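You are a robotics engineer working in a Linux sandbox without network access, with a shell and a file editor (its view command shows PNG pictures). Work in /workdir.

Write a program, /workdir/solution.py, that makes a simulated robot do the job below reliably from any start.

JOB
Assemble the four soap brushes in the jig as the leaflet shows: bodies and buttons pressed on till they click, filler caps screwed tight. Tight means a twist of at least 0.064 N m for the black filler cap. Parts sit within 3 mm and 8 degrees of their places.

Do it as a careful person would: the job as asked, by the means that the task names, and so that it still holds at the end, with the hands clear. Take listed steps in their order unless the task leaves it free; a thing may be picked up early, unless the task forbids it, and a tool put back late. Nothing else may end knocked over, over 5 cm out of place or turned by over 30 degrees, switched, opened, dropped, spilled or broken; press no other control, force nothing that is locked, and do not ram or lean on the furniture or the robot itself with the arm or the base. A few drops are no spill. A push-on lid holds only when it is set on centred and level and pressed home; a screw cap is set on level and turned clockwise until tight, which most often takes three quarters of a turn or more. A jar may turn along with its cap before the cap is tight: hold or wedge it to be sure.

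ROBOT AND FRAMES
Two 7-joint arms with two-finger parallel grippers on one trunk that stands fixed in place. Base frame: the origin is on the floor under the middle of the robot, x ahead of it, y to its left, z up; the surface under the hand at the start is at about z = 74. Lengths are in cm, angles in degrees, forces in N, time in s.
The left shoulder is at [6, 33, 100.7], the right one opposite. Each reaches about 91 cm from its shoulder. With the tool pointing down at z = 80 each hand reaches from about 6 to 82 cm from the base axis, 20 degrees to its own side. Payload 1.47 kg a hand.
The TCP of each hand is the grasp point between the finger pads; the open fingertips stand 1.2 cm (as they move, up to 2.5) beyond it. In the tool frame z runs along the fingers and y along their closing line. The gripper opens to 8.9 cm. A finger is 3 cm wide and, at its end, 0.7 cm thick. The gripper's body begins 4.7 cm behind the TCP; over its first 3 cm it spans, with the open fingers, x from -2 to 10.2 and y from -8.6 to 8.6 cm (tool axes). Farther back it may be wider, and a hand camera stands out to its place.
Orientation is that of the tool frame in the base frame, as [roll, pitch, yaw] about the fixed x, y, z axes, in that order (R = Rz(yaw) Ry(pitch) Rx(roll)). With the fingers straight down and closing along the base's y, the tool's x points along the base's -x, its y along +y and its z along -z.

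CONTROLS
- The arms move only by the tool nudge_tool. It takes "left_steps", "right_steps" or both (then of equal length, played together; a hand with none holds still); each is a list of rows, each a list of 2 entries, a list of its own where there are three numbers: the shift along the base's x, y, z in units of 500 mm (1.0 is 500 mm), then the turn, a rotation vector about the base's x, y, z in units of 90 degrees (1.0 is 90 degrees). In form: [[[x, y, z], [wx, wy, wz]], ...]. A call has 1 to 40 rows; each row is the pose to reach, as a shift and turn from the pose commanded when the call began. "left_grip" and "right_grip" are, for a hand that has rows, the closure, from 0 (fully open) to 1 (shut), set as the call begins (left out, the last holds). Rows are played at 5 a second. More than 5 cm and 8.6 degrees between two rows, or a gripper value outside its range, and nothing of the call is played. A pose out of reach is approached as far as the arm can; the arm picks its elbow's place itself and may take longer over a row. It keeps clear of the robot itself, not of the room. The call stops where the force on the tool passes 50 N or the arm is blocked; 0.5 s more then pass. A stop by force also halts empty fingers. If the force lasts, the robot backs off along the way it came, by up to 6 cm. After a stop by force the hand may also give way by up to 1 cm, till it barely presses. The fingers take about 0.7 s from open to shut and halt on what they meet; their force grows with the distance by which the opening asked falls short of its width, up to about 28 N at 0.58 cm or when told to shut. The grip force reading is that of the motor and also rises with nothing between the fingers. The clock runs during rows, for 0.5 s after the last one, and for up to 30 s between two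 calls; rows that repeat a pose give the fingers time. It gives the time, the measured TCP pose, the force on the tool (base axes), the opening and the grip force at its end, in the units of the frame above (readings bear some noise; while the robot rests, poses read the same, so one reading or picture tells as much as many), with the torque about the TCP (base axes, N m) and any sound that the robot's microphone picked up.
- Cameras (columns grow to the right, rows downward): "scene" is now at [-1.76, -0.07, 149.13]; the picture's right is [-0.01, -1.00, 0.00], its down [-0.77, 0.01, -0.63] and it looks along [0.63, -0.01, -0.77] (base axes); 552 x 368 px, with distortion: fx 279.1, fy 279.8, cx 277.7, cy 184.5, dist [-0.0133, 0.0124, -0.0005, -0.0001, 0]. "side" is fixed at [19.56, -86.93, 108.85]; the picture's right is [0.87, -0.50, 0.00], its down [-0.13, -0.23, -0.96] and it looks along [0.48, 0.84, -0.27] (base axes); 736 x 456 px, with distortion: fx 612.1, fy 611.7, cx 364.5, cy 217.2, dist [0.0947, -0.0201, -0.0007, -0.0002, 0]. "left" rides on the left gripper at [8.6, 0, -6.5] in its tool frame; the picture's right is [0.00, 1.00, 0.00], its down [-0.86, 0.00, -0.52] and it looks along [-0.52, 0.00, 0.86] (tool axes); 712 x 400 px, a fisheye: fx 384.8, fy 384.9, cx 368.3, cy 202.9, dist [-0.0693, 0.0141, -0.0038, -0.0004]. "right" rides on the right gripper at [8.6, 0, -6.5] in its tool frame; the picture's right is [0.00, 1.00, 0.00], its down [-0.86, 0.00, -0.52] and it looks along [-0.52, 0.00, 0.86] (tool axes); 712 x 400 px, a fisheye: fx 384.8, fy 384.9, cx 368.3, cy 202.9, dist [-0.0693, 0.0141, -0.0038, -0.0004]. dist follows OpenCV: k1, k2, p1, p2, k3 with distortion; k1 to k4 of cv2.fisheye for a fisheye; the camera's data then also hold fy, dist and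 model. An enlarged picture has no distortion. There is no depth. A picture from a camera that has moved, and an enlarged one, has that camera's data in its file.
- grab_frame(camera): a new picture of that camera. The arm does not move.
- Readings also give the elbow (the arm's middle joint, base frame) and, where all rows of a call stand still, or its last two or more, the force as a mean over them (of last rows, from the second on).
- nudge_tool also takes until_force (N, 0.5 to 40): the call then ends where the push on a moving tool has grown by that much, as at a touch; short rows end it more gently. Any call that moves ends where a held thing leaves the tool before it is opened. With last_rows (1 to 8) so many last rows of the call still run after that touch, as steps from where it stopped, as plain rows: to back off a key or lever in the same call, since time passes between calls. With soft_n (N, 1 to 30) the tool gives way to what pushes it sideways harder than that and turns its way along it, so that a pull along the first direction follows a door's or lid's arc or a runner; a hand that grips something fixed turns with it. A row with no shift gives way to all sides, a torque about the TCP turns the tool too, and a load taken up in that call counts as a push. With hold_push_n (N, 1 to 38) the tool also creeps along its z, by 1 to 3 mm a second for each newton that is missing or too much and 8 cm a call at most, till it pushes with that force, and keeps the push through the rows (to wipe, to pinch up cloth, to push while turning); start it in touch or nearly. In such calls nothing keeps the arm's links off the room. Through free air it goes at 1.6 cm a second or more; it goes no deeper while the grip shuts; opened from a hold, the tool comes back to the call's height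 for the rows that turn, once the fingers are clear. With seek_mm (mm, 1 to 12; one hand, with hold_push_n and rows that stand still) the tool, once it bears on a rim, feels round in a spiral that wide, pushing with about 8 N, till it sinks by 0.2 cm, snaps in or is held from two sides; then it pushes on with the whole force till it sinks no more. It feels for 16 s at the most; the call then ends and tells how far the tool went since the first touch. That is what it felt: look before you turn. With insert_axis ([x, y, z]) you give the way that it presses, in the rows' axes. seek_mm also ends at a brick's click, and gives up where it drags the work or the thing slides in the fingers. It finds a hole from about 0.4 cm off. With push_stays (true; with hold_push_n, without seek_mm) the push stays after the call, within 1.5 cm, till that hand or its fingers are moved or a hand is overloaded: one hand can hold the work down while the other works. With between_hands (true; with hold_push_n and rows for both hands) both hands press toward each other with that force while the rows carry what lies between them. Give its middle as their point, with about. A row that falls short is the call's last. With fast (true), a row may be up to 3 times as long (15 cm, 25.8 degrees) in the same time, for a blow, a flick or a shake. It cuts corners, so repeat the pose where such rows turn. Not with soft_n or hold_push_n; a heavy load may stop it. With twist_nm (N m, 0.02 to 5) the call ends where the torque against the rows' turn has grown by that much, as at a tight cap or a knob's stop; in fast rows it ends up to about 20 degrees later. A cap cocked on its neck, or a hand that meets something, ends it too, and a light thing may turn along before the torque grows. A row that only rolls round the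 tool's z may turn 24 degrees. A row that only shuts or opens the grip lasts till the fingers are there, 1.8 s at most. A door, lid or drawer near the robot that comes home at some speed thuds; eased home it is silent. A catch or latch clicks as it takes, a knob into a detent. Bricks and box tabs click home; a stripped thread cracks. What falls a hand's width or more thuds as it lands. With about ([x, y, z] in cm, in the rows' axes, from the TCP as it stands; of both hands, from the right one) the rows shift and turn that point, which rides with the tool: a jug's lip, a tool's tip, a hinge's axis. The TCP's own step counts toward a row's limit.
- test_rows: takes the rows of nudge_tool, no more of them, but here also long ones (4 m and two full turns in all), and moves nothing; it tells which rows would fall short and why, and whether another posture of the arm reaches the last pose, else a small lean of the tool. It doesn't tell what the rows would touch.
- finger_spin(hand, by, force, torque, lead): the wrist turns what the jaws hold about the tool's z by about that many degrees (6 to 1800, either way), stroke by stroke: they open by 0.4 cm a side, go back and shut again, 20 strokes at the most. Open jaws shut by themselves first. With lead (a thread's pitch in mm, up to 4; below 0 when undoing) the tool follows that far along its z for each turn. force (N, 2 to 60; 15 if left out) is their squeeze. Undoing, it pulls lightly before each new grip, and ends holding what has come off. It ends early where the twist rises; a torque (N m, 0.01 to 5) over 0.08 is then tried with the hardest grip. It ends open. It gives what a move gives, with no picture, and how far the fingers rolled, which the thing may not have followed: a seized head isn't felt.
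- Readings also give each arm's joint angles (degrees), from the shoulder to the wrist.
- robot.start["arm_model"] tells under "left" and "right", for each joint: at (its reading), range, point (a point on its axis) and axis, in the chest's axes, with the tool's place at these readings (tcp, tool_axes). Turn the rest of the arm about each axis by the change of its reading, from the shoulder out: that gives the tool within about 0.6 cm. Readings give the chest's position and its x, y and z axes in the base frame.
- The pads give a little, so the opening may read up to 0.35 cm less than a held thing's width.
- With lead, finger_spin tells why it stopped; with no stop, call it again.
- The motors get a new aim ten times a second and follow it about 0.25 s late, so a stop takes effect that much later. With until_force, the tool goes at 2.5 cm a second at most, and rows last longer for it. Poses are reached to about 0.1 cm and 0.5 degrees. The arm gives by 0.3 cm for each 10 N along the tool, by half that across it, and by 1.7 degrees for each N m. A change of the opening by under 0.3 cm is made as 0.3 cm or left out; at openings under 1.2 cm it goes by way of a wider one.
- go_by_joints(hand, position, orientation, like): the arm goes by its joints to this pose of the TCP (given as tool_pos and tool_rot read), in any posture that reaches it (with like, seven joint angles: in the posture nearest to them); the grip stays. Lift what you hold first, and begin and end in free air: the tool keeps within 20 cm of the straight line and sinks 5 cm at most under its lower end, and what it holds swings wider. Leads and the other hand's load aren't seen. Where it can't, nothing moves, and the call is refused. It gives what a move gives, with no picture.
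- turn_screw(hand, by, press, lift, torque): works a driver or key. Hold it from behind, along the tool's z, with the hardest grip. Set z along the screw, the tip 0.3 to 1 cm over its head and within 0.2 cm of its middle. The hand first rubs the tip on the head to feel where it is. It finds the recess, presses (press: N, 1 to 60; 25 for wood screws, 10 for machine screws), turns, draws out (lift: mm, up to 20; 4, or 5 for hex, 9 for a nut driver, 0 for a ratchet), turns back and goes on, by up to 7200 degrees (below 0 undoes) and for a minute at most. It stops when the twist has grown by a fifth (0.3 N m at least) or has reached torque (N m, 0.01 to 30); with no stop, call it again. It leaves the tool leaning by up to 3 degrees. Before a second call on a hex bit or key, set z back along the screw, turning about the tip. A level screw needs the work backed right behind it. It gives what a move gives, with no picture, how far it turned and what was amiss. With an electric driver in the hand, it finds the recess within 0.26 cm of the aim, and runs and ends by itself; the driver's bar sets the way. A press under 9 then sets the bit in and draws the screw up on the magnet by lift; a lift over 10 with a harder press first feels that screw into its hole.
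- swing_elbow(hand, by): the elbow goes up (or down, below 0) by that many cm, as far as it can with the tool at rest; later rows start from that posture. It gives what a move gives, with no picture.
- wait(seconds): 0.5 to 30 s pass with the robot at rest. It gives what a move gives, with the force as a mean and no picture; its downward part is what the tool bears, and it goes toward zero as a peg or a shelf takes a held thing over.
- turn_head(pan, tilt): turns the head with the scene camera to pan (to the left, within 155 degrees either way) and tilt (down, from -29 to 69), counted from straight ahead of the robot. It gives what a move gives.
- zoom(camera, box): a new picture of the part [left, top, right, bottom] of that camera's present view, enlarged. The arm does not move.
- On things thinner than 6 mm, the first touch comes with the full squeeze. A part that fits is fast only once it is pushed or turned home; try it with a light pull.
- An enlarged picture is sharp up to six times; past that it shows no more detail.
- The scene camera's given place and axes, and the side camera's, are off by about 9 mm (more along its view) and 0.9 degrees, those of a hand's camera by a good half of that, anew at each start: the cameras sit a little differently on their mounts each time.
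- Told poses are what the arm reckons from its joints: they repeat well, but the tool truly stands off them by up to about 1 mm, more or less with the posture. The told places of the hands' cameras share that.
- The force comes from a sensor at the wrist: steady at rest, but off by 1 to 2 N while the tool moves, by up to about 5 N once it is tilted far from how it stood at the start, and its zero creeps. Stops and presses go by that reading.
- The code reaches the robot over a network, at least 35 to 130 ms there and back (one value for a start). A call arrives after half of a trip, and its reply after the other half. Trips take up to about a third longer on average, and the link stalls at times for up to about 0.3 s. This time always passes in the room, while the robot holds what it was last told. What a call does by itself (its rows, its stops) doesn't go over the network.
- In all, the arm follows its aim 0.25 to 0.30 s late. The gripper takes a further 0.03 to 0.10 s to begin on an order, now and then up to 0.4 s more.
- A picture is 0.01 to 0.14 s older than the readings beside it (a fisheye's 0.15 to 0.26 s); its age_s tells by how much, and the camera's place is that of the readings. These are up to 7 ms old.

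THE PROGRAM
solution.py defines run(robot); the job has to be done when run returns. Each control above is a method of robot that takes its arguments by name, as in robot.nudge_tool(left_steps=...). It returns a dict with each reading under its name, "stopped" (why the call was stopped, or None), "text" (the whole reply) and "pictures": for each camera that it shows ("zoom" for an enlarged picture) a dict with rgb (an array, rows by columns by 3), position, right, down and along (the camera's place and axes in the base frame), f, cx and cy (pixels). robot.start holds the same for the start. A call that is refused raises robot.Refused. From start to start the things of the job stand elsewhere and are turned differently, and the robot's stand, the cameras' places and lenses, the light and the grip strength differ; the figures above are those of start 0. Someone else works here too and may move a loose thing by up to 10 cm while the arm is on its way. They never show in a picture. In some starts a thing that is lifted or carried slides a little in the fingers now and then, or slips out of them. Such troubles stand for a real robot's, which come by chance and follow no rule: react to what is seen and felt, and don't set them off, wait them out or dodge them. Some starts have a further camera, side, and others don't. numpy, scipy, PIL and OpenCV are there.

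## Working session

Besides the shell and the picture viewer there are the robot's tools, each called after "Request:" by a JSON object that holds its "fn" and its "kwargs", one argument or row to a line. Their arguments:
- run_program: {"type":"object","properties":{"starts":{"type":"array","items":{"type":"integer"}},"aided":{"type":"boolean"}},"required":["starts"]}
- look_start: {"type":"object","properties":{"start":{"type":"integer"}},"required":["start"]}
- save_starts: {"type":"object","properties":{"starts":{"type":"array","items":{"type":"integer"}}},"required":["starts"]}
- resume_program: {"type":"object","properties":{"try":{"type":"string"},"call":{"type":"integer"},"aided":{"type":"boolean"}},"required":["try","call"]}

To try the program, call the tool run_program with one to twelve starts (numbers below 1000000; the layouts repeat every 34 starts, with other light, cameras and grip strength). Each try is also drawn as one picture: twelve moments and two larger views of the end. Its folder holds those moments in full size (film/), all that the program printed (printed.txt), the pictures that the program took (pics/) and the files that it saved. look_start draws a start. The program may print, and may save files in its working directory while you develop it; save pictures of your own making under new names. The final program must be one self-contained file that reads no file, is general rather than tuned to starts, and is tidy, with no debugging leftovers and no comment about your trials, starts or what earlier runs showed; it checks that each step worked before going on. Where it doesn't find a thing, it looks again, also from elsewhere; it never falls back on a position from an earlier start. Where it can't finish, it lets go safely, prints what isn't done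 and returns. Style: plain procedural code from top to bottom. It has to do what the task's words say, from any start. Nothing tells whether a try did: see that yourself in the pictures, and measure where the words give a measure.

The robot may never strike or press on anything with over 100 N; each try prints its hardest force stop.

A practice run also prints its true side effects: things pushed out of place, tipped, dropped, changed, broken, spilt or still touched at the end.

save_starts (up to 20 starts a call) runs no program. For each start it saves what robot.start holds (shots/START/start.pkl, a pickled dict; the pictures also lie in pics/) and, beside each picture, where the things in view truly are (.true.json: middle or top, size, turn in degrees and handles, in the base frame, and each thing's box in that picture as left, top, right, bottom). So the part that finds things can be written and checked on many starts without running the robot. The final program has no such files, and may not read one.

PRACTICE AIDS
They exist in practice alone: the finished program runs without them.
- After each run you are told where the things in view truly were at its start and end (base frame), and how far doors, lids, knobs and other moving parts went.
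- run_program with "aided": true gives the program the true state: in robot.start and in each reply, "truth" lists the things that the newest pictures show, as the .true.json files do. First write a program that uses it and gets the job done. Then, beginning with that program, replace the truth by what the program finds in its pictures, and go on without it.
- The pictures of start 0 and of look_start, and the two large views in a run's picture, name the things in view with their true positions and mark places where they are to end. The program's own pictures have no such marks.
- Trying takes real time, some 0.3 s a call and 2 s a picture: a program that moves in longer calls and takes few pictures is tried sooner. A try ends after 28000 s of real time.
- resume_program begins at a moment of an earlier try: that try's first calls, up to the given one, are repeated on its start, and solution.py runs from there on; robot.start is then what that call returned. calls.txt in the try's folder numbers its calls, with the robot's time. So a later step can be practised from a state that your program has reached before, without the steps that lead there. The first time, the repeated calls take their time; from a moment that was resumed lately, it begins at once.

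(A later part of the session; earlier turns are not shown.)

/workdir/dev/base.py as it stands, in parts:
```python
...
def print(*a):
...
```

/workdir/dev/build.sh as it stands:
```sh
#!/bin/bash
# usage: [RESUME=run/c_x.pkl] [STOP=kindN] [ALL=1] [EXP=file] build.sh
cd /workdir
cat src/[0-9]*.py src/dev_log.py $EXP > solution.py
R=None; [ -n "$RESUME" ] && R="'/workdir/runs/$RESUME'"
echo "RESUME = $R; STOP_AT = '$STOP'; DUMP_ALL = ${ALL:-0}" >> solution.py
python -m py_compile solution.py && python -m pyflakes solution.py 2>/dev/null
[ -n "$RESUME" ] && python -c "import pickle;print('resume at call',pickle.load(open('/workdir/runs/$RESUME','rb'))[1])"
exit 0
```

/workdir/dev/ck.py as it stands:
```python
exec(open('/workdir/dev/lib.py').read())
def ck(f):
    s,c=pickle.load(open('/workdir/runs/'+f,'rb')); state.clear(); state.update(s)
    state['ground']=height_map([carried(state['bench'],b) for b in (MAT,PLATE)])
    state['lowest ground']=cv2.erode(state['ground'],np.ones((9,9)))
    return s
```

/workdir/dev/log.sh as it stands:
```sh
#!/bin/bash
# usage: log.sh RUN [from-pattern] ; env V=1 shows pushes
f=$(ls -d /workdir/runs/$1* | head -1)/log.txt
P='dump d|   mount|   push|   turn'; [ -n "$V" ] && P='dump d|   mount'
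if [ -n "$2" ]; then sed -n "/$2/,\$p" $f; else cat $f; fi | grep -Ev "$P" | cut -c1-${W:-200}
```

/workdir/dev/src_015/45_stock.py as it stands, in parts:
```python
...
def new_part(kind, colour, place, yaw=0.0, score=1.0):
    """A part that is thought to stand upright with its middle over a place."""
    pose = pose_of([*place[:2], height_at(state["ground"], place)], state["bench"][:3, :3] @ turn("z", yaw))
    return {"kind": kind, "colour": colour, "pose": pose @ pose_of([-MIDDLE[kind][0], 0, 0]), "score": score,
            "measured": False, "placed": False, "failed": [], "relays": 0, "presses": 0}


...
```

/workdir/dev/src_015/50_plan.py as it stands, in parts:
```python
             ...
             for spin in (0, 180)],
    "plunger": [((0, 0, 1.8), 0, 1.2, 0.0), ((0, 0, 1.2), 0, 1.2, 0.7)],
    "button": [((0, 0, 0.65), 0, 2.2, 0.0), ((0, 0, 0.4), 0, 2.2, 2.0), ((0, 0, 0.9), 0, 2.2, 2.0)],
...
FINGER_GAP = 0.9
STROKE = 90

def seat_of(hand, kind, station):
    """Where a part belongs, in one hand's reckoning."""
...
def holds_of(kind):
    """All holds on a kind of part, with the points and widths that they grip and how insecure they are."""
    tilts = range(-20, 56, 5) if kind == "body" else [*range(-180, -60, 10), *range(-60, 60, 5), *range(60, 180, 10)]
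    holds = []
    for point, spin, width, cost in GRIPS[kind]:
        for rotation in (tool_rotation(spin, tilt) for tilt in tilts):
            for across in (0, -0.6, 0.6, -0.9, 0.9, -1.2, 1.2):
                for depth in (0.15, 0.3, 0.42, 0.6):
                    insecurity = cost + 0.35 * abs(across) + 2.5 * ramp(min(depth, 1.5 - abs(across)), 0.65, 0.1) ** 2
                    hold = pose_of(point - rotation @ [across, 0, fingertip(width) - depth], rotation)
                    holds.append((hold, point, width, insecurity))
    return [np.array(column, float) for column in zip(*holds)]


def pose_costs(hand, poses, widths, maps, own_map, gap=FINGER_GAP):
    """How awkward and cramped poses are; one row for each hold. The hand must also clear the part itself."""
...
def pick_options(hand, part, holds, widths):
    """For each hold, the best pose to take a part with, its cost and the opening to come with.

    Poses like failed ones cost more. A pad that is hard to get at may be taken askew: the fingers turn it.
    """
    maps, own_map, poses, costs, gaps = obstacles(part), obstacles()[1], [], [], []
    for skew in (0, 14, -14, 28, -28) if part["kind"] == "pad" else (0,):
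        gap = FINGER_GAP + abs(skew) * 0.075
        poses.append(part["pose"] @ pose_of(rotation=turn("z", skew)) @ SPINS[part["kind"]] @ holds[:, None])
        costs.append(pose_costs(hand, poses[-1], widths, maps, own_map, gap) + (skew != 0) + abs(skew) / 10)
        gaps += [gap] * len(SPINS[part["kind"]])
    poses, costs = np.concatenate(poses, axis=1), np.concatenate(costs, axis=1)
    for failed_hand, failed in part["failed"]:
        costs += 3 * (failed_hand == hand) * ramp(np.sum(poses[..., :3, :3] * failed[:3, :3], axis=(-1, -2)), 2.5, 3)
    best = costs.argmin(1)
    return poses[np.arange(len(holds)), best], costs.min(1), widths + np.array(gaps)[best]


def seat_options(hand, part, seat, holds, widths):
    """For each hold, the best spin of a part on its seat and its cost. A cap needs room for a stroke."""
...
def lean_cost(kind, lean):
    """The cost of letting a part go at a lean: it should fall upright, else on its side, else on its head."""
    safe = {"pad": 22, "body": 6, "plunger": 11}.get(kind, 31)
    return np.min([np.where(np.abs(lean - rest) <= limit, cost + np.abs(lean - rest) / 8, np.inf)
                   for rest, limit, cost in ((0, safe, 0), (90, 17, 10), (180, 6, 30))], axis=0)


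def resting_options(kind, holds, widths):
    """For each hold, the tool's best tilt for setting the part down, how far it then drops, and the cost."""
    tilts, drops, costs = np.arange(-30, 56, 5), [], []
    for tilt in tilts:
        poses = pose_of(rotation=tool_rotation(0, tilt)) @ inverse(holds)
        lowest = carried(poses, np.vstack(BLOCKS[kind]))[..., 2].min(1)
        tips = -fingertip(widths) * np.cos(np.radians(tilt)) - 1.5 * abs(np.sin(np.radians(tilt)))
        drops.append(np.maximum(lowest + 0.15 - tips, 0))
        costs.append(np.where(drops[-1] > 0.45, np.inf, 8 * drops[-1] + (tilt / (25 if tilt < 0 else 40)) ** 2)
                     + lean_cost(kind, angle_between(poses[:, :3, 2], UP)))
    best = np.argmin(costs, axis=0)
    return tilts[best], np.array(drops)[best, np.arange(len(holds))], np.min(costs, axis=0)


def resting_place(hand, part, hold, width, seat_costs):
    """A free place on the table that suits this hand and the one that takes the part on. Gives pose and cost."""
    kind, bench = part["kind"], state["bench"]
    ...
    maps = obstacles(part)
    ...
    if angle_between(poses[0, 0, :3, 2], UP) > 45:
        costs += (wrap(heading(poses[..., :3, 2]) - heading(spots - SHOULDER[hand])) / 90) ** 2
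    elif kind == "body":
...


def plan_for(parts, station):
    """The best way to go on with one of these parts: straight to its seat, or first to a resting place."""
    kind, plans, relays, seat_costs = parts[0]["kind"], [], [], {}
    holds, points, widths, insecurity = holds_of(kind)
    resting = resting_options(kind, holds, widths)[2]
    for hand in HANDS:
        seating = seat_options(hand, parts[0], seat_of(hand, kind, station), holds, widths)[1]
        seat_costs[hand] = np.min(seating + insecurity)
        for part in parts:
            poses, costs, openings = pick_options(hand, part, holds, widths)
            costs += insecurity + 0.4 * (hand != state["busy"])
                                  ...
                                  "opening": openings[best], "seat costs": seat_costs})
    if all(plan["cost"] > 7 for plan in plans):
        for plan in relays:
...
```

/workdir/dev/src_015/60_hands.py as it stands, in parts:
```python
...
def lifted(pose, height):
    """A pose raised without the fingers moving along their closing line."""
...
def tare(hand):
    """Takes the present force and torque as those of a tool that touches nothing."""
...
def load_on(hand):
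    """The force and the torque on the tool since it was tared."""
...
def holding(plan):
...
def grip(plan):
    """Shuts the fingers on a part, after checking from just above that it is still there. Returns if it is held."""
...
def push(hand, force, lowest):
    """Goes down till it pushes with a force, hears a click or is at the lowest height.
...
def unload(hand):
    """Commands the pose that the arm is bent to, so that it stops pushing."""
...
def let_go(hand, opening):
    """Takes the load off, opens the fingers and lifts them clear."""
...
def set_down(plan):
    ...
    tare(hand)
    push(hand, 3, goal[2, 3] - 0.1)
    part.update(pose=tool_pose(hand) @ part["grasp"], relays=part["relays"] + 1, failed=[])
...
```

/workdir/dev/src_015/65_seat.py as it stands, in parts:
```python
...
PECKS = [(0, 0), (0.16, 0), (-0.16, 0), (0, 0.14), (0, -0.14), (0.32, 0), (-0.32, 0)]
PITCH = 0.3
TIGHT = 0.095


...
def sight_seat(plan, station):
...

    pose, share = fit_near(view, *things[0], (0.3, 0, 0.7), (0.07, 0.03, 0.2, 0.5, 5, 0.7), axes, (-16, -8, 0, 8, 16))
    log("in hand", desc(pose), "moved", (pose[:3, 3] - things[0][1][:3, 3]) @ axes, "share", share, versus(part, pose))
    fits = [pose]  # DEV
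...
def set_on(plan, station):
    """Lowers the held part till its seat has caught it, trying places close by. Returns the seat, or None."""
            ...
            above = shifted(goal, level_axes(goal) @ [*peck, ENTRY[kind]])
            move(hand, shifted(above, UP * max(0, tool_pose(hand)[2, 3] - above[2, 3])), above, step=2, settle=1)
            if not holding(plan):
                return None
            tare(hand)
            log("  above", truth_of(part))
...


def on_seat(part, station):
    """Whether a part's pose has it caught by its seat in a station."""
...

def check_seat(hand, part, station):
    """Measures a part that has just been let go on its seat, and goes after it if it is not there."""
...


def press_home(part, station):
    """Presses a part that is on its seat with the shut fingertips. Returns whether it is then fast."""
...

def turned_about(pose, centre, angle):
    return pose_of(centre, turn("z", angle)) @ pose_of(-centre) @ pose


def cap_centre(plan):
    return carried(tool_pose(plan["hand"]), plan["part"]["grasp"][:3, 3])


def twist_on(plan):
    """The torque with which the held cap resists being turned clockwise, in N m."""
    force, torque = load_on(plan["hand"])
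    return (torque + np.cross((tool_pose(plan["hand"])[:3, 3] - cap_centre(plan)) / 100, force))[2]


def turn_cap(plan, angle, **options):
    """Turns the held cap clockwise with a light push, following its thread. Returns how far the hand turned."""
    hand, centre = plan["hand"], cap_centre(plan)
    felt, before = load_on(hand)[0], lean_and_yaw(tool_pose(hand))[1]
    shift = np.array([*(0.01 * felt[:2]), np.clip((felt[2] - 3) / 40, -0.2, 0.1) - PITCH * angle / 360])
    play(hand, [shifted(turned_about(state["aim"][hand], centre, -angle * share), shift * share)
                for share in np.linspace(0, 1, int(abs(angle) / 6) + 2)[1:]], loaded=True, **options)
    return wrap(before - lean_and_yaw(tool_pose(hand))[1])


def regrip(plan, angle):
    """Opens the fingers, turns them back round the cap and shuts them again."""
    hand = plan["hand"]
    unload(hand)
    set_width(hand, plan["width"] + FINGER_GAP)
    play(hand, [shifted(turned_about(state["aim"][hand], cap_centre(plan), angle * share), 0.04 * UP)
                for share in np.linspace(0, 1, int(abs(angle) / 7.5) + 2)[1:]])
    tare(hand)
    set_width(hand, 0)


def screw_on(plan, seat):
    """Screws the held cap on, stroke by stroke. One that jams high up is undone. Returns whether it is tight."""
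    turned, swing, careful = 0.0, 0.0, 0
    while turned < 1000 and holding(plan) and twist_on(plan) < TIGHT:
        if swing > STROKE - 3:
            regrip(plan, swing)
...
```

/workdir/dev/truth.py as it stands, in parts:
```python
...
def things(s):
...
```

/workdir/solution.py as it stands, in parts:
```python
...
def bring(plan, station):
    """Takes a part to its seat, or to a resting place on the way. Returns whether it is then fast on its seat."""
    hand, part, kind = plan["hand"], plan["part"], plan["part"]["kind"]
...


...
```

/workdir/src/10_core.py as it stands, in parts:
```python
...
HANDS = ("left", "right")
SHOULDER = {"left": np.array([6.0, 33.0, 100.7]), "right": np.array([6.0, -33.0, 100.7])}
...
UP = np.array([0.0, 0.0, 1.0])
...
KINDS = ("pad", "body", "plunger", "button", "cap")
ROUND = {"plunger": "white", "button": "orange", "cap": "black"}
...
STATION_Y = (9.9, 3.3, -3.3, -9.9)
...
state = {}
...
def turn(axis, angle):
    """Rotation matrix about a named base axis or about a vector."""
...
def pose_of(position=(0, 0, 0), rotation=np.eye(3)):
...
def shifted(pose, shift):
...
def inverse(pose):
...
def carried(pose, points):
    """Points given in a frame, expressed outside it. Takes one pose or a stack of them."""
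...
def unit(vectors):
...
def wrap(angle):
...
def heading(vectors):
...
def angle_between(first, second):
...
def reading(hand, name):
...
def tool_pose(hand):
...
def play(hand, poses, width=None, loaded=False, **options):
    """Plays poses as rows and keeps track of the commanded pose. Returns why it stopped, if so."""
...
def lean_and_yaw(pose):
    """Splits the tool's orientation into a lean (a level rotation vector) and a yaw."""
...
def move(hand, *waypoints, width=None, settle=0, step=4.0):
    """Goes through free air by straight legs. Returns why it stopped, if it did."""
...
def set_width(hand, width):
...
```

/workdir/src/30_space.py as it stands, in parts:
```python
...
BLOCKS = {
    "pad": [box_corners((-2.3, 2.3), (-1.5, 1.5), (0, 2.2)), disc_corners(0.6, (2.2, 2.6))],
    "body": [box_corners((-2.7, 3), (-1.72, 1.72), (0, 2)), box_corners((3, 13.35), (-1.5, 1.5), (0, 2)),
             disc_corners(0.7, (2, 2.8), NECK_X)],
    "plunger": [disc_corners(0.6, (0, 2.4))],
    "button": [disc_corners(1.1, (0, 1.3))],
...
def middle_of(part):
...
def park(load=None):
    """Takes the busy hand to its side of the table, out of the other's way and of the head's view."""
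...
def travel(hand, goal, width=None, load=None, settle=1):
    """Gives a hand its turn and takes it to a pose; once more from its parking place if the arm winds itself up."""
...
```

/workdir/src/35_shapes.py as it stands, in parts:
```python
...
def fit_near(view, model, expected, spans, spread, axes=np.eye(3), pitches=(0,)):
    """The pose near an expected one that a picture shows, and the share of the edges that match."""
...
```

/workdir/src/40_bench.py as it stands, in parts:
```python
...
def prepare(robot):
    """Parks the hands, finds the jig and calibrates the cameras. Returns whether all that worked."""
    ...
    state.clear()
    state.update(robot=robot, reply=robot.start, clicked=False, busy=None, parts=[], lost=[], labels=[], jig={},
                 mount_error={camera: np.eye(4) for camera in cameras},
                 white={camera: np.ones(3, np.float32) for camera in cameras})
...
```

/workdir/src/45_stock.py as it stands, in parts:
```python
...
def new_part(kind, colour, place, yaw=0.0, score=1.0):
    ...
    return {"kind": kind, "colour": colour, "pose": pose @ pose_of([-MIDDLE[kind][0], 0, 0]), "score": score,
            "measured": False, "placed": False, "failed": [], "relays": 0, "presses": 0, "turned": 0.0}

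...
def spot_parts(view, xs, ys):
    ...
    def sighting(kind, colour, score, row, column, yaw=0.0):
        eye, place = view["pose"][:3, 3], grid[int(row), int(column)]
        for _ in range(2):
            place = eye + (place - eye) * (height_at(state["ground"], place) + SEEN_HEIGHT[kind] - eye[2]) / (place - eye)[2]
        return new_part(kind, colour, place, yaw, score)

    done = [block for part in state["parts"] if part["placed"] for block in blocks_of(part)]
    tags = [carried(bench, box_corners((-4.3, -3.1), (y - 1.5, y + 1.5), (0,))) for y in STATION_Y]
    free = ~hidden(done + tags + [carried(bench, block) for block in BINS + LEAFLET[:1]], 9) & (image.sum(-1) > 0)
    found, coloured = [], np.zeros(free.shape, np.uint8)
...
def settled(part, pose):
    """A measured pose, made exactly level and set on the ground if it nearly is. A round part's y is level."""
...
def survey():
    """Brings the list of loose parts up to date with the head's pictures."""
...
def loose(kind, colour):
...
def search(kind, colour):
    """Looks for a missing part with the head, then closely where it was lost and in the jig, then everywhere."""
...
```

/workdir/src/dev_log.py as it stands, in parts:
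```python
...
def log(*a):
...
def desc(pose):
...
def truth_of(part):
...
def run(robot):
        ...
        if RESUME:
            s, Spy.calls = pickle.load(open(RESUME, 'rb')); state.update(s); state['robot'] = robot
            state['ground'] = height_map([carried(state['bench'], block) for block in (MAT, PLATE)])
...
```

```bash
cd /workdir && python - <<'EOF'
import re
def sub(f, old, new):
    s = open(f).read(); assert s.count(old) == 1, (f, old, s.count(old)); open(f, 'w').write(s.replace(old, new))

# ---- plan
f = 'src/50_plan.py'
sub(f, '''"plunger": [((0, 0, 1.8), 0, 1.2, 0.0), ((0, 0, 1.2), 0, 1.2, 0.7)],''',
       '''"plunger": [((0, 0, 1.8), 0, 1.2, 0.0), ((0, 0, 1.2), 0, 1.2, 0.7), ((0, 0, 2.1), 0, 1.2, 1.5)],''')
sub(f, "STROKE = 90", "STROKE = 96")
sub(f, '''    tilts = range(-20, 56, 5) if kind == "body" else [*range(-180, -60, 10), *range(-60, 60, 5), *range(60, 180, 10)]
''', '''    tilts = range(-20, 56, 5) if kind == "body" else range(-180, 180, 5)
''')
sub(f, '''        costs.append(pose_costs(hand, poses[-1], widths, maps, own_map, gap) + (skew != 0) + abs(skew) / 10)
''', '''        askew = np.where(widths < 4, 1 + abs(skew) / 10, np.inf)[:, None] if skew else 0
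        costs.append(pose_costs(hand, poses[-1], widths, maps, own_map, gap) + askew)
''')
sub(f, '''    safe = {"pad": 22, "body": 6, "plunger": 11}.get(kind, 31)
    return np.min([np.where(np.abs(lean - rest) <= limit, cost + np.abs(lean - rest) / 8, np.inf)
                   for rest, limit, cost in ((0, safe, 0), (90, 17, 10), (180, 6, 30))], axis=0)
''', '''    safe = {"pad": 22, "body": 6, "plunger": 11}.get(kind, 31)
    return np.min([np.where(np.abs(lean - rest) <= limit, cost + 4 * np.abs(lean - rest) / limit, np.inf)
                   for rest, limit, cost in ((0, safe, 0), (90, 17, 18), (180, 6, 50))], axis=0)
''')
sub(f, "np.arange(-30, 56, 5), [], []", "np.arange(-35, 56, 5), [], []")
sub(f, "heading(spots - SHOULDER[hand])) / 90) ** 2", "heading(SHOULDER[hand] - spots)) / 90) ** 2")
sub(f, '''def plan_for(parts, station):
    """The best way to go on with one of these parts: straight to its seat, or first to a resting place."""
    kind, plans, relays, seat_costs = parts[0]["kind"], [], [], {}
''', '''def plan_for(parts, station):
    """The best way to go on with one of these parts: straight to its seat, or first to a resting place.

    A part that lies close to the seat would be in the way of the others, so it is the only choice.
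    """
    kind, plans, relays, seat_costs = parts[0]["kind"], [], [], {}
    place = seat_of(HANDS[0], kind, station)[:3, 3]
    parts = sorted(parts, key=lambda part: np.linalg.norm(middle_of(part) - place))
    parts = parts[:1] if np.linalg.norm((middle_of(parts[0]) - place)[:2]) < 4 else parts
''')

# ---- hands
f = 'src/60_hands.py'
sub(f, '''    for _ in range(2):
        stopped = holding(plan) and travel(plan["hand"], goal, load=plan["part"], settle=2)
        if stopped: log("CARRY stopped", stopped, tool_pose(plan["hand"])[:3, 3] - goal[:3, 3], reading(plan["hand"], "joint angles"))  # DEV
        if not stopped:
            return holding(plan)
    return False
''', '''    for _ in range(2):
        stopped = holding(plan) and travel(plan["hand"], goal, load=plan["part"], settle=2)
        if stopped: log("CARRY stopped", stopped[:60], tool_pose(plan["hand"])[:3, 3] - goal[:3, 3], reading(plan["hand"], "joint angles"))  # DEV
        if stopped != "fell short":
            break
    return not stopped and holding(plan)
''')
sub(f, "push(hand, 3, goal[2, 3] - 0.1)", "push(hand, 3, goal[2, 3] - 0.4)")

# ---- stock / bench
sub('src/45_stock.py', ''', "presses": 0, "turned": 0.0}''', ''', "presses": 0}''')
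sub('src/40_bench.py', '''parts=[], lost=[], labels=[], jig={},
                 mount_error=''', '''parts=[], lost=[], labels=[], jig={},
                 turned=[0.0] * len(STATION_Y), mount_error=''')

# ---- seat
f = 'src/65_seat.py'
sub(f, '''PITCH = 0.3
TIGHT = 0.095
''', '''PITCH, THREAD = 0.3, 720
TIGHT = 0.13
''')
sub(f, '''    pose, share = fit_near(view, *things[0], (0.3, 0, 0.7), (0.07, 0.03, 0.2, 0.5, 5, 0.7), axes, (-16, -8, 0, 8, 16))
''', '''    pose, share = fit_near(view, *things[0], (0.3, 0, 0.7), (0.07, 0.03, 0.2, 0.5, 5, 0.7), axes, range(-16, 17, 8))
    if share < 0.55:
        wider = fit_near(view, *things[0], (0.8, 0, 0.9), (0.5, 0.03, 0.5, 0.5, 20, 0.7), axes, range(-40, 41, 8))
        log("in hand, wider", share, desc(wider[0]), wider[1])
        pose, share = wider if wider[1] > share + 0.15 else (pose, share)
''')
sub(f, '''            move(hand, shifted(above, UP * max(0, tool_pose(hand)[2, 3] - above[2, 3])), above, step=2, settle=1)
            if not holding(plan):
                return None
''', '''            over = shifted(above, UP * max(0, tool_pose(hand)[2, 3] - above[2, 3]))
            if move(hand, over, above, step=2, settle=1) or not holding(plan):
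                break
''')
s = open(f).read()
s = s[:s.index('def turned_about')] + '''def turned_about(pose, centre, angle):
    return pose_of(centre, turn("z", angle)) @ pose_of(-centre) @ pose


def twist_on(plan):
    """The torque with which the held cap resists being turned clockwise, in N m."""
    force, torque = load_on(plan["hand"])
    lever = tool_pose(plan["hand"])[:3, :3] @ plan["part"]["grasp"][:3, 3] / 100
    return (torque - np.cross(lever, force))[2]


def swing_round(plan, angle, shift, **options):
    """Turns the hand clockwise about the cap's axis while shifting it. Returns how far it turned."""
    hand, start = plan["hand"], state["aim"][plan["hand"]]
    centre, before = carried(start, plan["part"]["grasp"][:3, 3]), lean_and_yaw(tool_pose(hand))[1]
    play(hand, [shifted(turned_about(start, centre, -angle * share), shift * share)
                for share in np.linspace(0, 1, int(abs(angle) / 6.5) + 2)[1:]], **options)
    return wrap(before - lean_and_yaw(tool_pose(hand))[1])


def turn_cap(plan, station, angle, **options):
    """Turns the held cap clockwise with a light push, following its thread. Returns how far it turned."""
    felt = load_on(plan["hand"])[0]
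    shift = np.array([*(0.01 * felt[:2]), np.clip((felt[2] - 3) / 40, -0.2, 0.1) - PITCH * angle / 360])
    angle = swing_round(plan, angle, shift, loaded=True, **options)
    state["turned"][station] += angle
    log("     turn", state["turned"][station], carried(tool_pose(plan["hand"]), plan["part"]["grasp"][:3, 3]) - seat_of(plan["hand"], "cap", station)[:3, 3], load_on(plan["hand"])[0], "twist %.3f" % twist_on(plan))
    return angle


def sunk(station):
    """How far a station's cap has gone down its thread."""
    return PITCH * np.clip(state["turned"][station], 0, THREAD) / 360


def regrip(plan, angle, centre):
    """Opens the fingers, turns them clockwise round the cap and shuts them on it where it should now be."""
    hand = plan["hand"]
    unload(hand)
    set_width(hand, plan["width"] + FINGER_GAP)
    swing_round(plan, angle, centre - carried(state["aim"][hand], plan["part"]["grasp"][:3, 3]))
    tare(hand)
    set_width(hand, 0)


def screw_on(plan, station):
    """Screws the held cap on, stroke by stroke. Returns whether it is tight; if it isn't, it is undone."""
    top = carried(tool_pose(plan["hand"]), plan["part"]["grasp"][:3, 3]) + sunk(station) * UP
    swing, careful = 0.0, 0
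    for _ in range(70):
        if not holding(plan) or twist_on(plan) >= TIGHT or state["turned"][station] > 1.5 * THREAD:
            break
        if swing > STROKE - 4:
            regrip(plan, -swing, top - sunk(station) * UP)
            swing = 0.0
        elif careful:
            swing, careful = swing + turn_cap(plan, station, 4), careful - 1
        else:
            swing += turn_cap(plan, station, min(STROKE / 2, STROKE - swing), twist_nm=0.06)
            careful = 8 if state["reply"]["stopped"] else 0
    log("screwed", state["turned"][station], "twist %.3f" % twist_on(plan), holding(plan), truth_of(plan["part"]))
    if holding(plan) and twist_on(plan) >= TIGHT and state["turned"][station] > 0.85 * THREAD:
        return True
    state["turned"][station] = max(state["turned"][station], THREAD + 60)
    for _ in range(40):
        if not holding(plan) or state["turned"][station] <= 0:
            break
        if swing < 4:
            regrip(plan, STROKE - swing, top - min(sunk(station), 0.3) * UP)
            swing = STROKE
        else:
            swing += turn_cap(plan, station, -min(STROKE / 2, swing))
    return False
'''
open(f, 'w').write(s)
EOF
cat > src/70_run.py <<'EOF'


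# ---------------------------------------------------------------- the job

def bring(plan, station):
    """Takes a part to its seat, or to a resting place on the way. Returns whether it is then fast on its seat.

    A cap that has taken its thread is turned on where it is: lifting it would lift the brush.
    """
    hand, part, kind = plan["hand"], plan["part"], plan["part"]["kind"]
    started = kind == "cap" and on_seat(part, station) and state["turned"][station] > 0
    if started:
        spin = seat_options(hand, part, part["pose"], plan["hold"][None], np.array([plan["width"]]))[0][0]
        plan["pick"] = part["pose"] @ spin @ plan["hold"]
    if not grip(plan):
        return False
    if started:
        seat = pose_of([*part["pose"][:2, 3], seat_of(hand, kind, station)[2, 3]])
    else:
        move(hand, lifted(state["aim"][hand], 1.5), step=1)
        seat = set_on(plan, station) if plan["direct"] else None
        state["turned"][station] = 0.0
    if seat is None:
        (set_down if holding(plan) else lose)(plan)
        return False
    home, fast = (seat @ inverse(part["grasp"]))[2, 3], False
    if kind == "cap":
        fast = screw_on(plan, station)
    elif kind != "pad" and plan["point"][0] == 0:
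        push(hand, 20, home + (0.6 if kind == "plunger" else -0.3))
        fast = state["clicked"]
    part.update(pose=shifted(seat, UP * max(0, tool_pose(hand)[2, 3] - home)), presses=0)
    let_go(hand, plan["width"] + FINGER_GAP)
    check_seat(hand, part, station)
    return fast


def fit_part(kind, station):
    """Brings one part to its place in a station and makes it fast. Returns whether that worked."""
    colour, dead_ends = ROUND.get(kind, state["colours"][station]), 0
    for _ in range(16):
        if not loose(kind, colour):
            search(kind, colour)
        parts = loose(kind, colour)
        seated = [part for part in parts if on_seat(part, station)]
        if seated and kind != "cap" and (seated[0]["presses"] < 2 or kind == "plunger"):
            part, fast = seated[0], kind == "pad" or press_home(seated[0], station)
        elif plan := parts and plan_for(parts, station):
            log("PLAN", kind, station, plan["hand"], "cost", plan["cost"], plan["direct"], middle_of(plan["part"]), "tool", angle_between(plan["pick"][:3, 2], -UP), "point", plan["point"], "in tool", carried(inverse(plan["hold"]), plan["point"]))
            part, fast = plan["part"], bring(plan, station)
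        else:
            log("NO PLAN", kind, station, len(parts))
            dead_ends, fast = dead_ends + 1, False
            if dead_ends > 1:
                break
            for part in parts:
                part.update(measured=False, score=2.0)
        if fast:
            part.update(placed=True, measured=True, pose=seat_of(HANDS[0], kind, station))
            state["parts"] = [other for other in state["parts"] if other is not part] + [part]
            return True
    return False


def run(robot):
    if not prepare(robot):
        print("Nothing is done: the jig and its labels were not found.")
        return
    stations = list(range(4))
    for kind in KINDS:
        survey()
        for station in list(stations):
            if not fit_part(kind, station):
                print(f"Not done: the {state['colours'][station]} brush, from its {kind} on.")
                stations.remove(station)
    park()
EOF
sed -i "s/state.update(s); state\['robot'\] = robot/state.update(s); state['robot'] = robot; state.setdefault('turned', [0.0] * 4)/" src/dev_log.py; python --version; cat dev/x2.py | head -30
```

```text
Python 3.13.15
exec(open('/workdir/dev/ck.py').read())
for f,kind,st in (('015_start20/c_cap3.pkl','cap',3),('015_start8/c_cap2.pkl','cap',2)):
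    ck(f); print(f, state['bench'][:3,3])
    for p in state['parts']:
        if not p['placed']: print('  ',p['kind'],desc(p['pose']),p['measured'],p['relays'])
    parts=loose(kind,ROUND[kind])
    holds, points, widths, insecurity = holds_of(kind)
    resting = resting_options(kind, holds, widths)[2]
    for hand in HANDS:
        s=seat_options(hand,parts[0],seat_of(hand,kind,st),holds,widths)[1]; print(hand,'seat',s.min())
        for part in parts:
            poses,costs,_=pick_options(hand,part,holds,widths); print('   pick',costs.min(),'direct',(costs+s).min(),'relay',(costs+resting).min())
    plan=plan_for(parts,st); print(plan and (plan['cost'],plan['direct']))
```

```bash
cd /workdir && python - <<'EOF'
def sub(f, old, new):
    s = open(f).read(); assert s.count(old) == 1, (f, old, s.count(old)); open(f, 'w').write(s.replace(old, new))
sub('src/50_plan.py', '''    if all(plan["cost"] > 7 for plan in plans):''', '''    if all(plan["cost"] > 7 for plan in plans) and not on_thread(parts[0], station):''')
sub('src/65_seat.py', '''def check_seat(''', '''def on_thread(part, station):
    """Whether a part is a cap that has taken its thread, so that lifting it would lift the brush."""
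    return part["kind"] == "cap" and on_seat(part, station) and state["turned"][station] > 0


def check_seat(''')
sub('src/70_run.py', '''on the way. Returns whether it is then fast on its seat.

    A cap that has taken its thread is turned on where it is: lifting it would lift the brush.
    """''', '''on the way. Returns whether it is then fast on its seat."""''')
sub('src/70_run.py', '''    started = kind == "cap" and on_seat(part, station) and state["turned"][station] > 0
''', '''    started = on_thread(part, station)
''')
sub('src/70_run.py', '''        if seated and kind != "cap" and (seated[0]["presses"] < 2 or kind == "plunger"):
            part, fast = seated[0], kind == "pad" or press_home(seated[0], station)
        elif plan := parts and plan_for(parts, station):
''', '''        pressing = seated and kind != "cap" and (seated[0]["presses"] < 2 or kind == "plunger")
        plan = plan_for(parts, station) if parts and not pressing else None
        if pressing:
            part, fast = seated[0], kind == "pad" or press_home(seated[0], station)
        elif plan:
''')
EOF
cat > dev/x3.py <<'EOF'
exec(open('/workdir/dev/ck.py').read())
import time
def show(kind, st, parts):
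    t=time.time(); plan=plan_for(parts,st)
    if not plan: print('  NO PLAN'); return None
    print('  plan', plan['hand'], '%.1f'%plan['cost'], plan['direct'], desc(plan['part']['pose']), 'tool %.0f'%angle_between(plan['pick'][:3,2],-UP), plan['point'], carried(inverse(plan['hold']),plan['point']), '%.1fs'%(time.time()-t))
    return plan
for f,kind,st in (('015_start21/c_plunger3.pkl','plunger',3),('015_start2/c_plunger3.pkl','plunger',3),('015_start0/c_button3.pkl','button',3),('015_start8/c_cap1.pkl','cap',1),('015_start20/c_plunger3.pkl','plunger',3),('015_start3/c_pad0.pkl','pad',0),('015_start0/c_body0.pkl','body',0)):
    ck(f); state['turned']=[0]*4; print(f)
    colour=ROUND.get(kind,state['colours'][st])
    for k in range(4):
        plan=show(kind,st,loose(kind,colour))
        if not plan or plan['direct']: break
        part=plan['part']
        goal,cost=resting_place(plan['hand'],part,plan['hold'],plan['width'],plan['seat costs'])
        pose=goal@inverse(plan['hold']); print('     down',desc(pose),'tool %.0f'%angle_between(goal[:3,2],-UP),'cost %.1f'%cost)
        lean=angle_between(pose[:3,2],UP); ex=lean-90*round(lean/90)
        pose=pose_of(pose[:3,3],turn(unit(np.cross(UP,pose[:3,2])),-ex)@pose[:3,:3])
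        pose=shifted(pose,UP*(74-carried(pose,np.vstack(BLOCKS[kind]))[:,2].min()))
        part.update(pose=settled(part,pose),relays=part['relays']+1); state['busy']=plan['hand']
EOF
python dev/x3.py
```

```text
015_start21/c_plunger3.pkl
  plan right 22.3 False [ 47.78 -13.94  74.57] tilt 90.0 dir 179 yaw 89.1 tool 8 [0.  0.  1.8] [0.   0.   2.38] 2.1s
     down [44.08 -7.91 74.57] tilt 90.0 dir -150 yaw 30.0 tool 0 cost 18.1
  plan left 18.6 False [44.08 -7.91 74.57] tilt 90.0 dir -150 yaw -150.0 tool 30 [0.  0.  2.1] [0.9  0.   2.38] 2.0s
     down [43.04 -4.4  74.08] tilt 5.0 dir -90 yaw -90.0 tool 55 cost 6.9
  plan right 0.4 True [43.04 -4.4  73.97] tilt 0.0 dir 0 yaw 90.0 tool 0 [0.  0.  1.8] [0.   0.   1.93] 2.6s
015_start2/c_plunger3.pkl
  plan right 14.0 False [ 58.72 -39.84  75.49] tilt 90.0 dir 51 yaw -38.7 tool 35 [0.  0.  2.1] [1.2  0.   2.38] 1.6s
     down [48.   -0.47 74.35] tilt 0.0 dir 90 yaw 90.0 tool 55 cost 7.0
  plan right 0.0 True [48.   -0.47 74.  ] tilt 0.0 dir 0 yaw 90.0 tool 0 [0.  0.  1.8] [0.   0.   1.93] 2.4s
015_start0/c_button3.pkl
  plan right 30.0 False [52.51  8.02 75.27] tilt 180.0 dir 9 yaw -177.2 tool 55 [0.   0.   0.65] [-1.2   0.    2.23] 2.6s
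     down [44.56 -8.14 75.49] tilt 105.0 dir -150 yaw -150.0 tool 20 cost 24.4
  plan left 15.5 False [44.56 -8.14 75.07] tilt 90.0 dir -150 yaw -150.0 tool 15 [0.   0.   0.65] [-0.6   0.    2.11] 1.8s
     down [47.92 -4.14 74.52] tilt 30.0 dir -75 yaw -75.0 tool 45 cost 7.6
  plan right 1.3 True [47.92 -4.14 73.97] tilt 0.0 dir 0 yaw 106.9 tool 0 [0.   0.   0.65] [0.   0.   2.11] 2.5s
015_start8/c_cap1.pkl
  plan left 33.1 False [ 41.1  -12.61  75.38] tilt 180.0 dir 47 yaw -177.5 tool 55 [0.  0.  0.7] [-1.2   0.    2.23] 3.9s
     down [38.34  7.92 75.52] tilt 105.0 dir 120 yaw 120.0 tool 20 cost 26.5
  plan right 18.5 False [38.34  7.92 75.08] tilt 90.0 dir 120 yaw 120.0 tool 15 [0.  0.  0.7] [-0.6   0.    2.11] 3.4s
     down [38.09  4.22 74.45] tilt 25.0 dir 105 yaw 105.0 tool 50 cost 10.6
  plan left 3.1 True [38.09  4.22 73.98] tilt 0.0 dir 58 yaw -76.7 tool 5 [0.  0.  0.7] [-0.    0.    2.11] 3.8s
015_start20/c_plunger3.pkl
  plan right 11.0 False [ 56.87 -24.57  75.46] tilt 90.0 dir -165 yaw -75.4 tool 55 [0.  0.  1.8] [-1.2   0.    2.38] 1.8s
     down [38.03 -8.45 73.98] tilt 0.0 dir 90 yaw 90.0 tool 35 cost 3.6
  plan right 0.4 True [38.03 -8.45 73.96] tilt 0.0 dir 0 yaw 90.0 tool 0 [0.  0.  1.8] [0.   0.   1.93] 2.4s
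015_start3/c_pad0.pkl
  plan right 2.8 False [ 76.77 -28.32  74.53] tilt 19.2 dir -90 yaw 169.5 tool 19 [0.   0.   1.85] [0.   0.   1.91] 0.5s
     down [53.01  6.53 74.  ] tilt 0.0 dir 20 yaw 30.0 tool 5 cost 0.1
  plan left 0.7 True [53.01  6.53 74.  ] tilt 0.0 dir 20 yaw 30.0 tool 0 [0.   0.   1.85] [0.   0.   1.91] 0.6s
015_start0/c_body0.pkl
  plan left 5.4 False [61.54 31.37 74.87] tilt 0.0 dir -86 yaw -178.4 tool 0 [4.8 0.  1.2] [0.6  0.   1.91] 0.4s
     down [40.25 -0.2  73.97] tilt 0.0 dir 0 yaw 45.0 tool 0 cost 1.3
  plan right 0.9 True [40.25 -0.2  73.97] tilt 0.0 dir 0 yaw 45.0 tool 5 [0.  0.  1.2] [0.   0.   1.88] 0.3s
```

```bash
cd /workdir && STOP=pad1 dev/build.sh
```

```text
(no output)
```

Request:
{"fn": "run_program", "kwargs": {
  "starts": [3],
  "aided": true
}}

```text
start 3: the program ran to its end; ended at 484 s after 248 calls; force stops 0; side effects: none; picture: runs/016_start3/film.png
truly, at the start (base frame, cm): green bristle pad middle [76.8, -28.8, 75.8], turned -102.0 degrees; pump plunger middle [58.0, 0.0, 75.2], turned 21.0 degrees; blue bristle pad middle [87.9, -4.9, 75.3], turned -46.0 degrees; pump plunger middle [73.6, -13.2, 76.1], turned 119.0 degrees; pink bristle pad middle [77.5, -15.6, 76.2], turned 3.0 degrees; pump plunger middle [50.7, 1.0, 75.2], turned -15.0 degrees; yellow bristle pad middle [84.9, -21.5, 75.8], turned -94.0 degrees; pump plunger middle [67.4, -25.3, 76.1], turned -90.0 degrees; green brush body middle [71.3, 45.7, 76.3], turned -90.0 degrees; orange button middle [67.8, -5.0, 75.5], turned -90.0 degrees; black filler cap middle [58.9, -3.8, 75.2], turned -1.0 degrees; blue brush body middle [71.3, 33.7, 76.3], turned -90.0 degrees; orange button middle [68.9, -12.0, 75.5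], turned 26.0 degrees; black filler cap middle [54.2, -7.4, 74.7], turned 35.0 degrees; pink brush body middle [71.3, 51.7, 76.3], turned -90.0 degrees; orange button middle [58.3, -12.8, 74.6], turned 90.0 degrees
truly, at the end (base frame, cm): green bristle pad middle [66.0, 24.5, 77.4], turned -90.0 degrees; pump plunger middle [58.0, 0.0, 75.2], turned 21.0 degrees; blue bristle pad middle [66.0, 17.9, 77.4], turned -90.0 degrees; pump plunger middle [73.6, -13.2, 76.1], turned 119.0 degrees; pink bristle pad middle [77.5, -15.6, 76.2], turned 3.0 degrees; pump plunger middle [46.8, -6.4, 75.2], turned -17.0 degrees; yellow bristle pad middle [84.9, -21.5, 75.8], turned -94.0 degrees; pump plunger middle [67.4, -25.3, 76.1], turned -90.0 degrees; green brush body middle [71.3, 45.7, 76.3], turned -90.0 degrees; orange button middle [67.8, -5.0, 75.5], turned -90.0 degrees; black filler cap middle [58.9, -3.8, 75.2], turned -1.0 degrees; blue brush body middle [71.3, 33.7, 76.3], turned -90.0 degrees; orange button middle [68.9, -12.0, 75.5], turned 26.0 degrees; black filler cap middle [54.2, -7.4, 74.7], turned 35.0 degrees; pink brush body middle [71.3, 51.7, 76.3], turned -90.0 degrees; orange button middle [58.3, -12.8, 74.6], turned 90.0 degrees
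```

```bash
cd /workdir; W=190 dev/log.sh 016_start3 | grep -v "^.*locate" | head -70
```

```text
   7.3 #3       swing left [ 33.98  47.88 103.02] [-31.2 -39.7  -0.4 143.1   5.5  68.1 -33.5]
  14.6 #6       swing right [ 34.03 -47.8  103.03] [-31.3 -39.6  -0.1 143.    5.5  68.2 -33.1]
  17.7 #9       swing left [60.06 24.62 93.95] [  8.1  15.9   0.8 101.4  -0.3  62.7   9. ]
  34.8 #21 cal left 0.18 [4, 3, 4, 4, 2, 3] [65.97 14.55 76.15] 0.34
  40.0 #23       swing left [ 33.93  47.85 102.95] [-31.  -39.7  -0.3 143.2   5.3  68.  -32.8]
  42.7 #24       swing right [ 59.98 -24.86  94.  ] [  8.4  15.8   0.2 101.5   0.1  62.9   8.7]
  62.0 #36 cal right 0.27 [4, 3, 4, 4, 2, 2] [65.99 14.57 76.07] 0.26
  67.8 #38       swing right [ 33.95 -47.88 102.99] [-31.  -39.6  -0.4 143.1   5.1  68.1 -32.7]
  67.8 #41 survey [('pad', 4), ('body', 4), ('plunger', 11), ('button', 4), ('cap', 8)]
  71.0 #42       swing left [60.01 24.9  94.  ] [  8.3  15.7   0.3 101.5  -0.2  62.7   8.9]
 152.3 #76       swing left [ 33.97  47.9  103.01] [-31.1 -39.5  -0.3 142.9   5.3  68.2 -33.1]
 154.9 #77       swing right [ 60.04 -24.81  94.08] [  8.6  15.7  -0.1 101.5   0.3  62.7   8.3]
 245.7 #123       swing right [ 33.97 -47.85 103.02] [-31.  -39.7  -0.4 143.1   5.3  68.1 -32.7]
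 248.3 #124       swing left [59.98 24.84 94.11] [  7.7  15.6   0.9 101.6  -0.1  62.7   8.5]
 367.1 #172 CHECKPOINT pad0 call 172 real 463 pics 79
 367.1 #172 PLAN pad 0 right cost 2.78 False [ 76.78 -28.92  76.31] tool 17.77 point [0.   0.   1.85] in tool [0.   0.   1.91]
 375.4 #174       swing left [ 33.99  47.86 103.01] [-31.3 -39.6  -0.2 143.    5.5  68.2 -33. ]
 378.1 #175       swing right [ 59.92 -24.8   93.99] [  8.7  15.7  -0.1 101.5   0.1  62.9   8.6]
 381.2 #177 hover pad right [ 76.79 -28.28  74.55] tilt 18.1 dir -89 yaw 169.5 moved [0.02 0.06 0.  ] share 0.81 | err [-0.    0.11 -0.01] true tilt 19 yaw -12.0
 385.1 #179 down False [ 0.06  0.08 -0.01] [0.1 0.4 0.1]
 386.1 #180 shut 3.0 27.8 [0.  0.5 0.1]
 387.1 #181 SET DOWN [53.03  6.5  73.98] tilt 0.2 dir 91 yaw 30.2 0.18
 405.5 #193       swing right [ 33.94 -47.9  102.94] [-31.5 -39.7  -0.1 143.2   5.6  68.1 -33.3]
 408.1 #194       swing left [59.99 24.81 93.98] [  7.8  15.8   0.9 101.5  -0.4  62.7   9. ]
 423.9 #202 PLAN pad 0 left cost 0.32 True [53.1   6.53 75.82] tool 0.00 point [0.   0.   1.85] in tool [0.   0.   1.91]
 431.5 #204 hover pad left [53.13  6.44 73.98] tilt 0.0 dir 39 yaw 30.4 moved [ 0.03 -0.08  0.  ] share 0.70 | err [-0.07 -0.06 -0.02] true tilt 0 yaw 30.0
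 434.6 #206 down False [ 0.01 -0.01  0.03] [-0.   0.1  0.5]
 435.6 #207 shut 3.0 27.6 [ 0.1 -0.   0.6]
 439.6 #210 in hand [61.84 24.43 79.14] tilt 1.9 dir 4 yaw 0.4 moved [-0.06 -0.01 -0.01] share 0.56 | err [-0.12  0.03 -0.06] true tilt 0 yaw 0.0
 441.2 #211   above | pad [65.9, 24.5, 78.8] tilt 2 yaw 0.0
 447.5 #219 peck pad (0, 0) height -0.03 gave way [0.01 0.01]
 451.2 #223 seated? [65.76 24.4  76.19] tilt 3.7 dir -1 yaw 0.3 off [-0.14 -0.06  0.05] share 0.81 | err [-0.16 -0.1   0.09] true tilt 0 yaw 0.0
 451.2 #223 RESULT pad 0 True
 451.2 #223 CHECKPOINT pad1 call 223 real 576 pics 87
 451.2 #223 PLAN pad 1 right cost 7.74 True [87.76 -4.81 75.82] tool 55.00 point [0.   0.   1.85] in tool [-1.2   0.    2.21]
 455.7 #225       swing left [ 33.98  47.85 103.06] [-31.1 -39.8  -0.4 143.1   5.4  68.  -32.9]
 457.7 #226       swing right [ 60.04 -24.71  93.95] [  8.2  15.9   0.6 101.3  -0.2  62.8   8.8]
 461.3 #228 hover pad right [87.84 -4.92 73.97] tilt 0.0 dir 43 yaw 44.1 moved [ 0.08 -0.11 -0.  ] share 0.96 | err [-0.06 -0.02 -0.03] true tilt 0 yaw 44.0
 464.4 #230 down False [-0.03  0.03  0.01] [-0.1 -0.2 -0.3]
 465.4 #231 shut 3.0 27.6 [ 0.09 -0.09  0.01]
 470.5 #234 in hand [62.04 17.81 79.05] tilt 1.5 dir -175 yaw 0.6 moved [ 0.08  0.02 -0.07] share 0.82 | err [-0.1   0.01 -0.15] true tilt 1 yaw 1.0
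 472.7 #235   above | pad [66.0, 17.8, 78.9] tilt 1 yaw 0.0
 479.7 #244 peck pad (0, 0) height -0.11 gave way [-0.03  0.04]
 483.5 #248 seated? [65.92 17.89 76.01] tilt 0.3 dir 109 yaw 0.2 off [-0.04 -0.06 -0.07] share 0.95 | err [-0.08 -0.01 -0.09] true tilt 0 yaw 0.0
 483.5 #248 RESULT pad 1 True
 483.5 #248 END real 624 pics 90
```

```bash
cd /workdir && dev/build.sh; cp -r src dev/src_017
```

```text
(no output)
```

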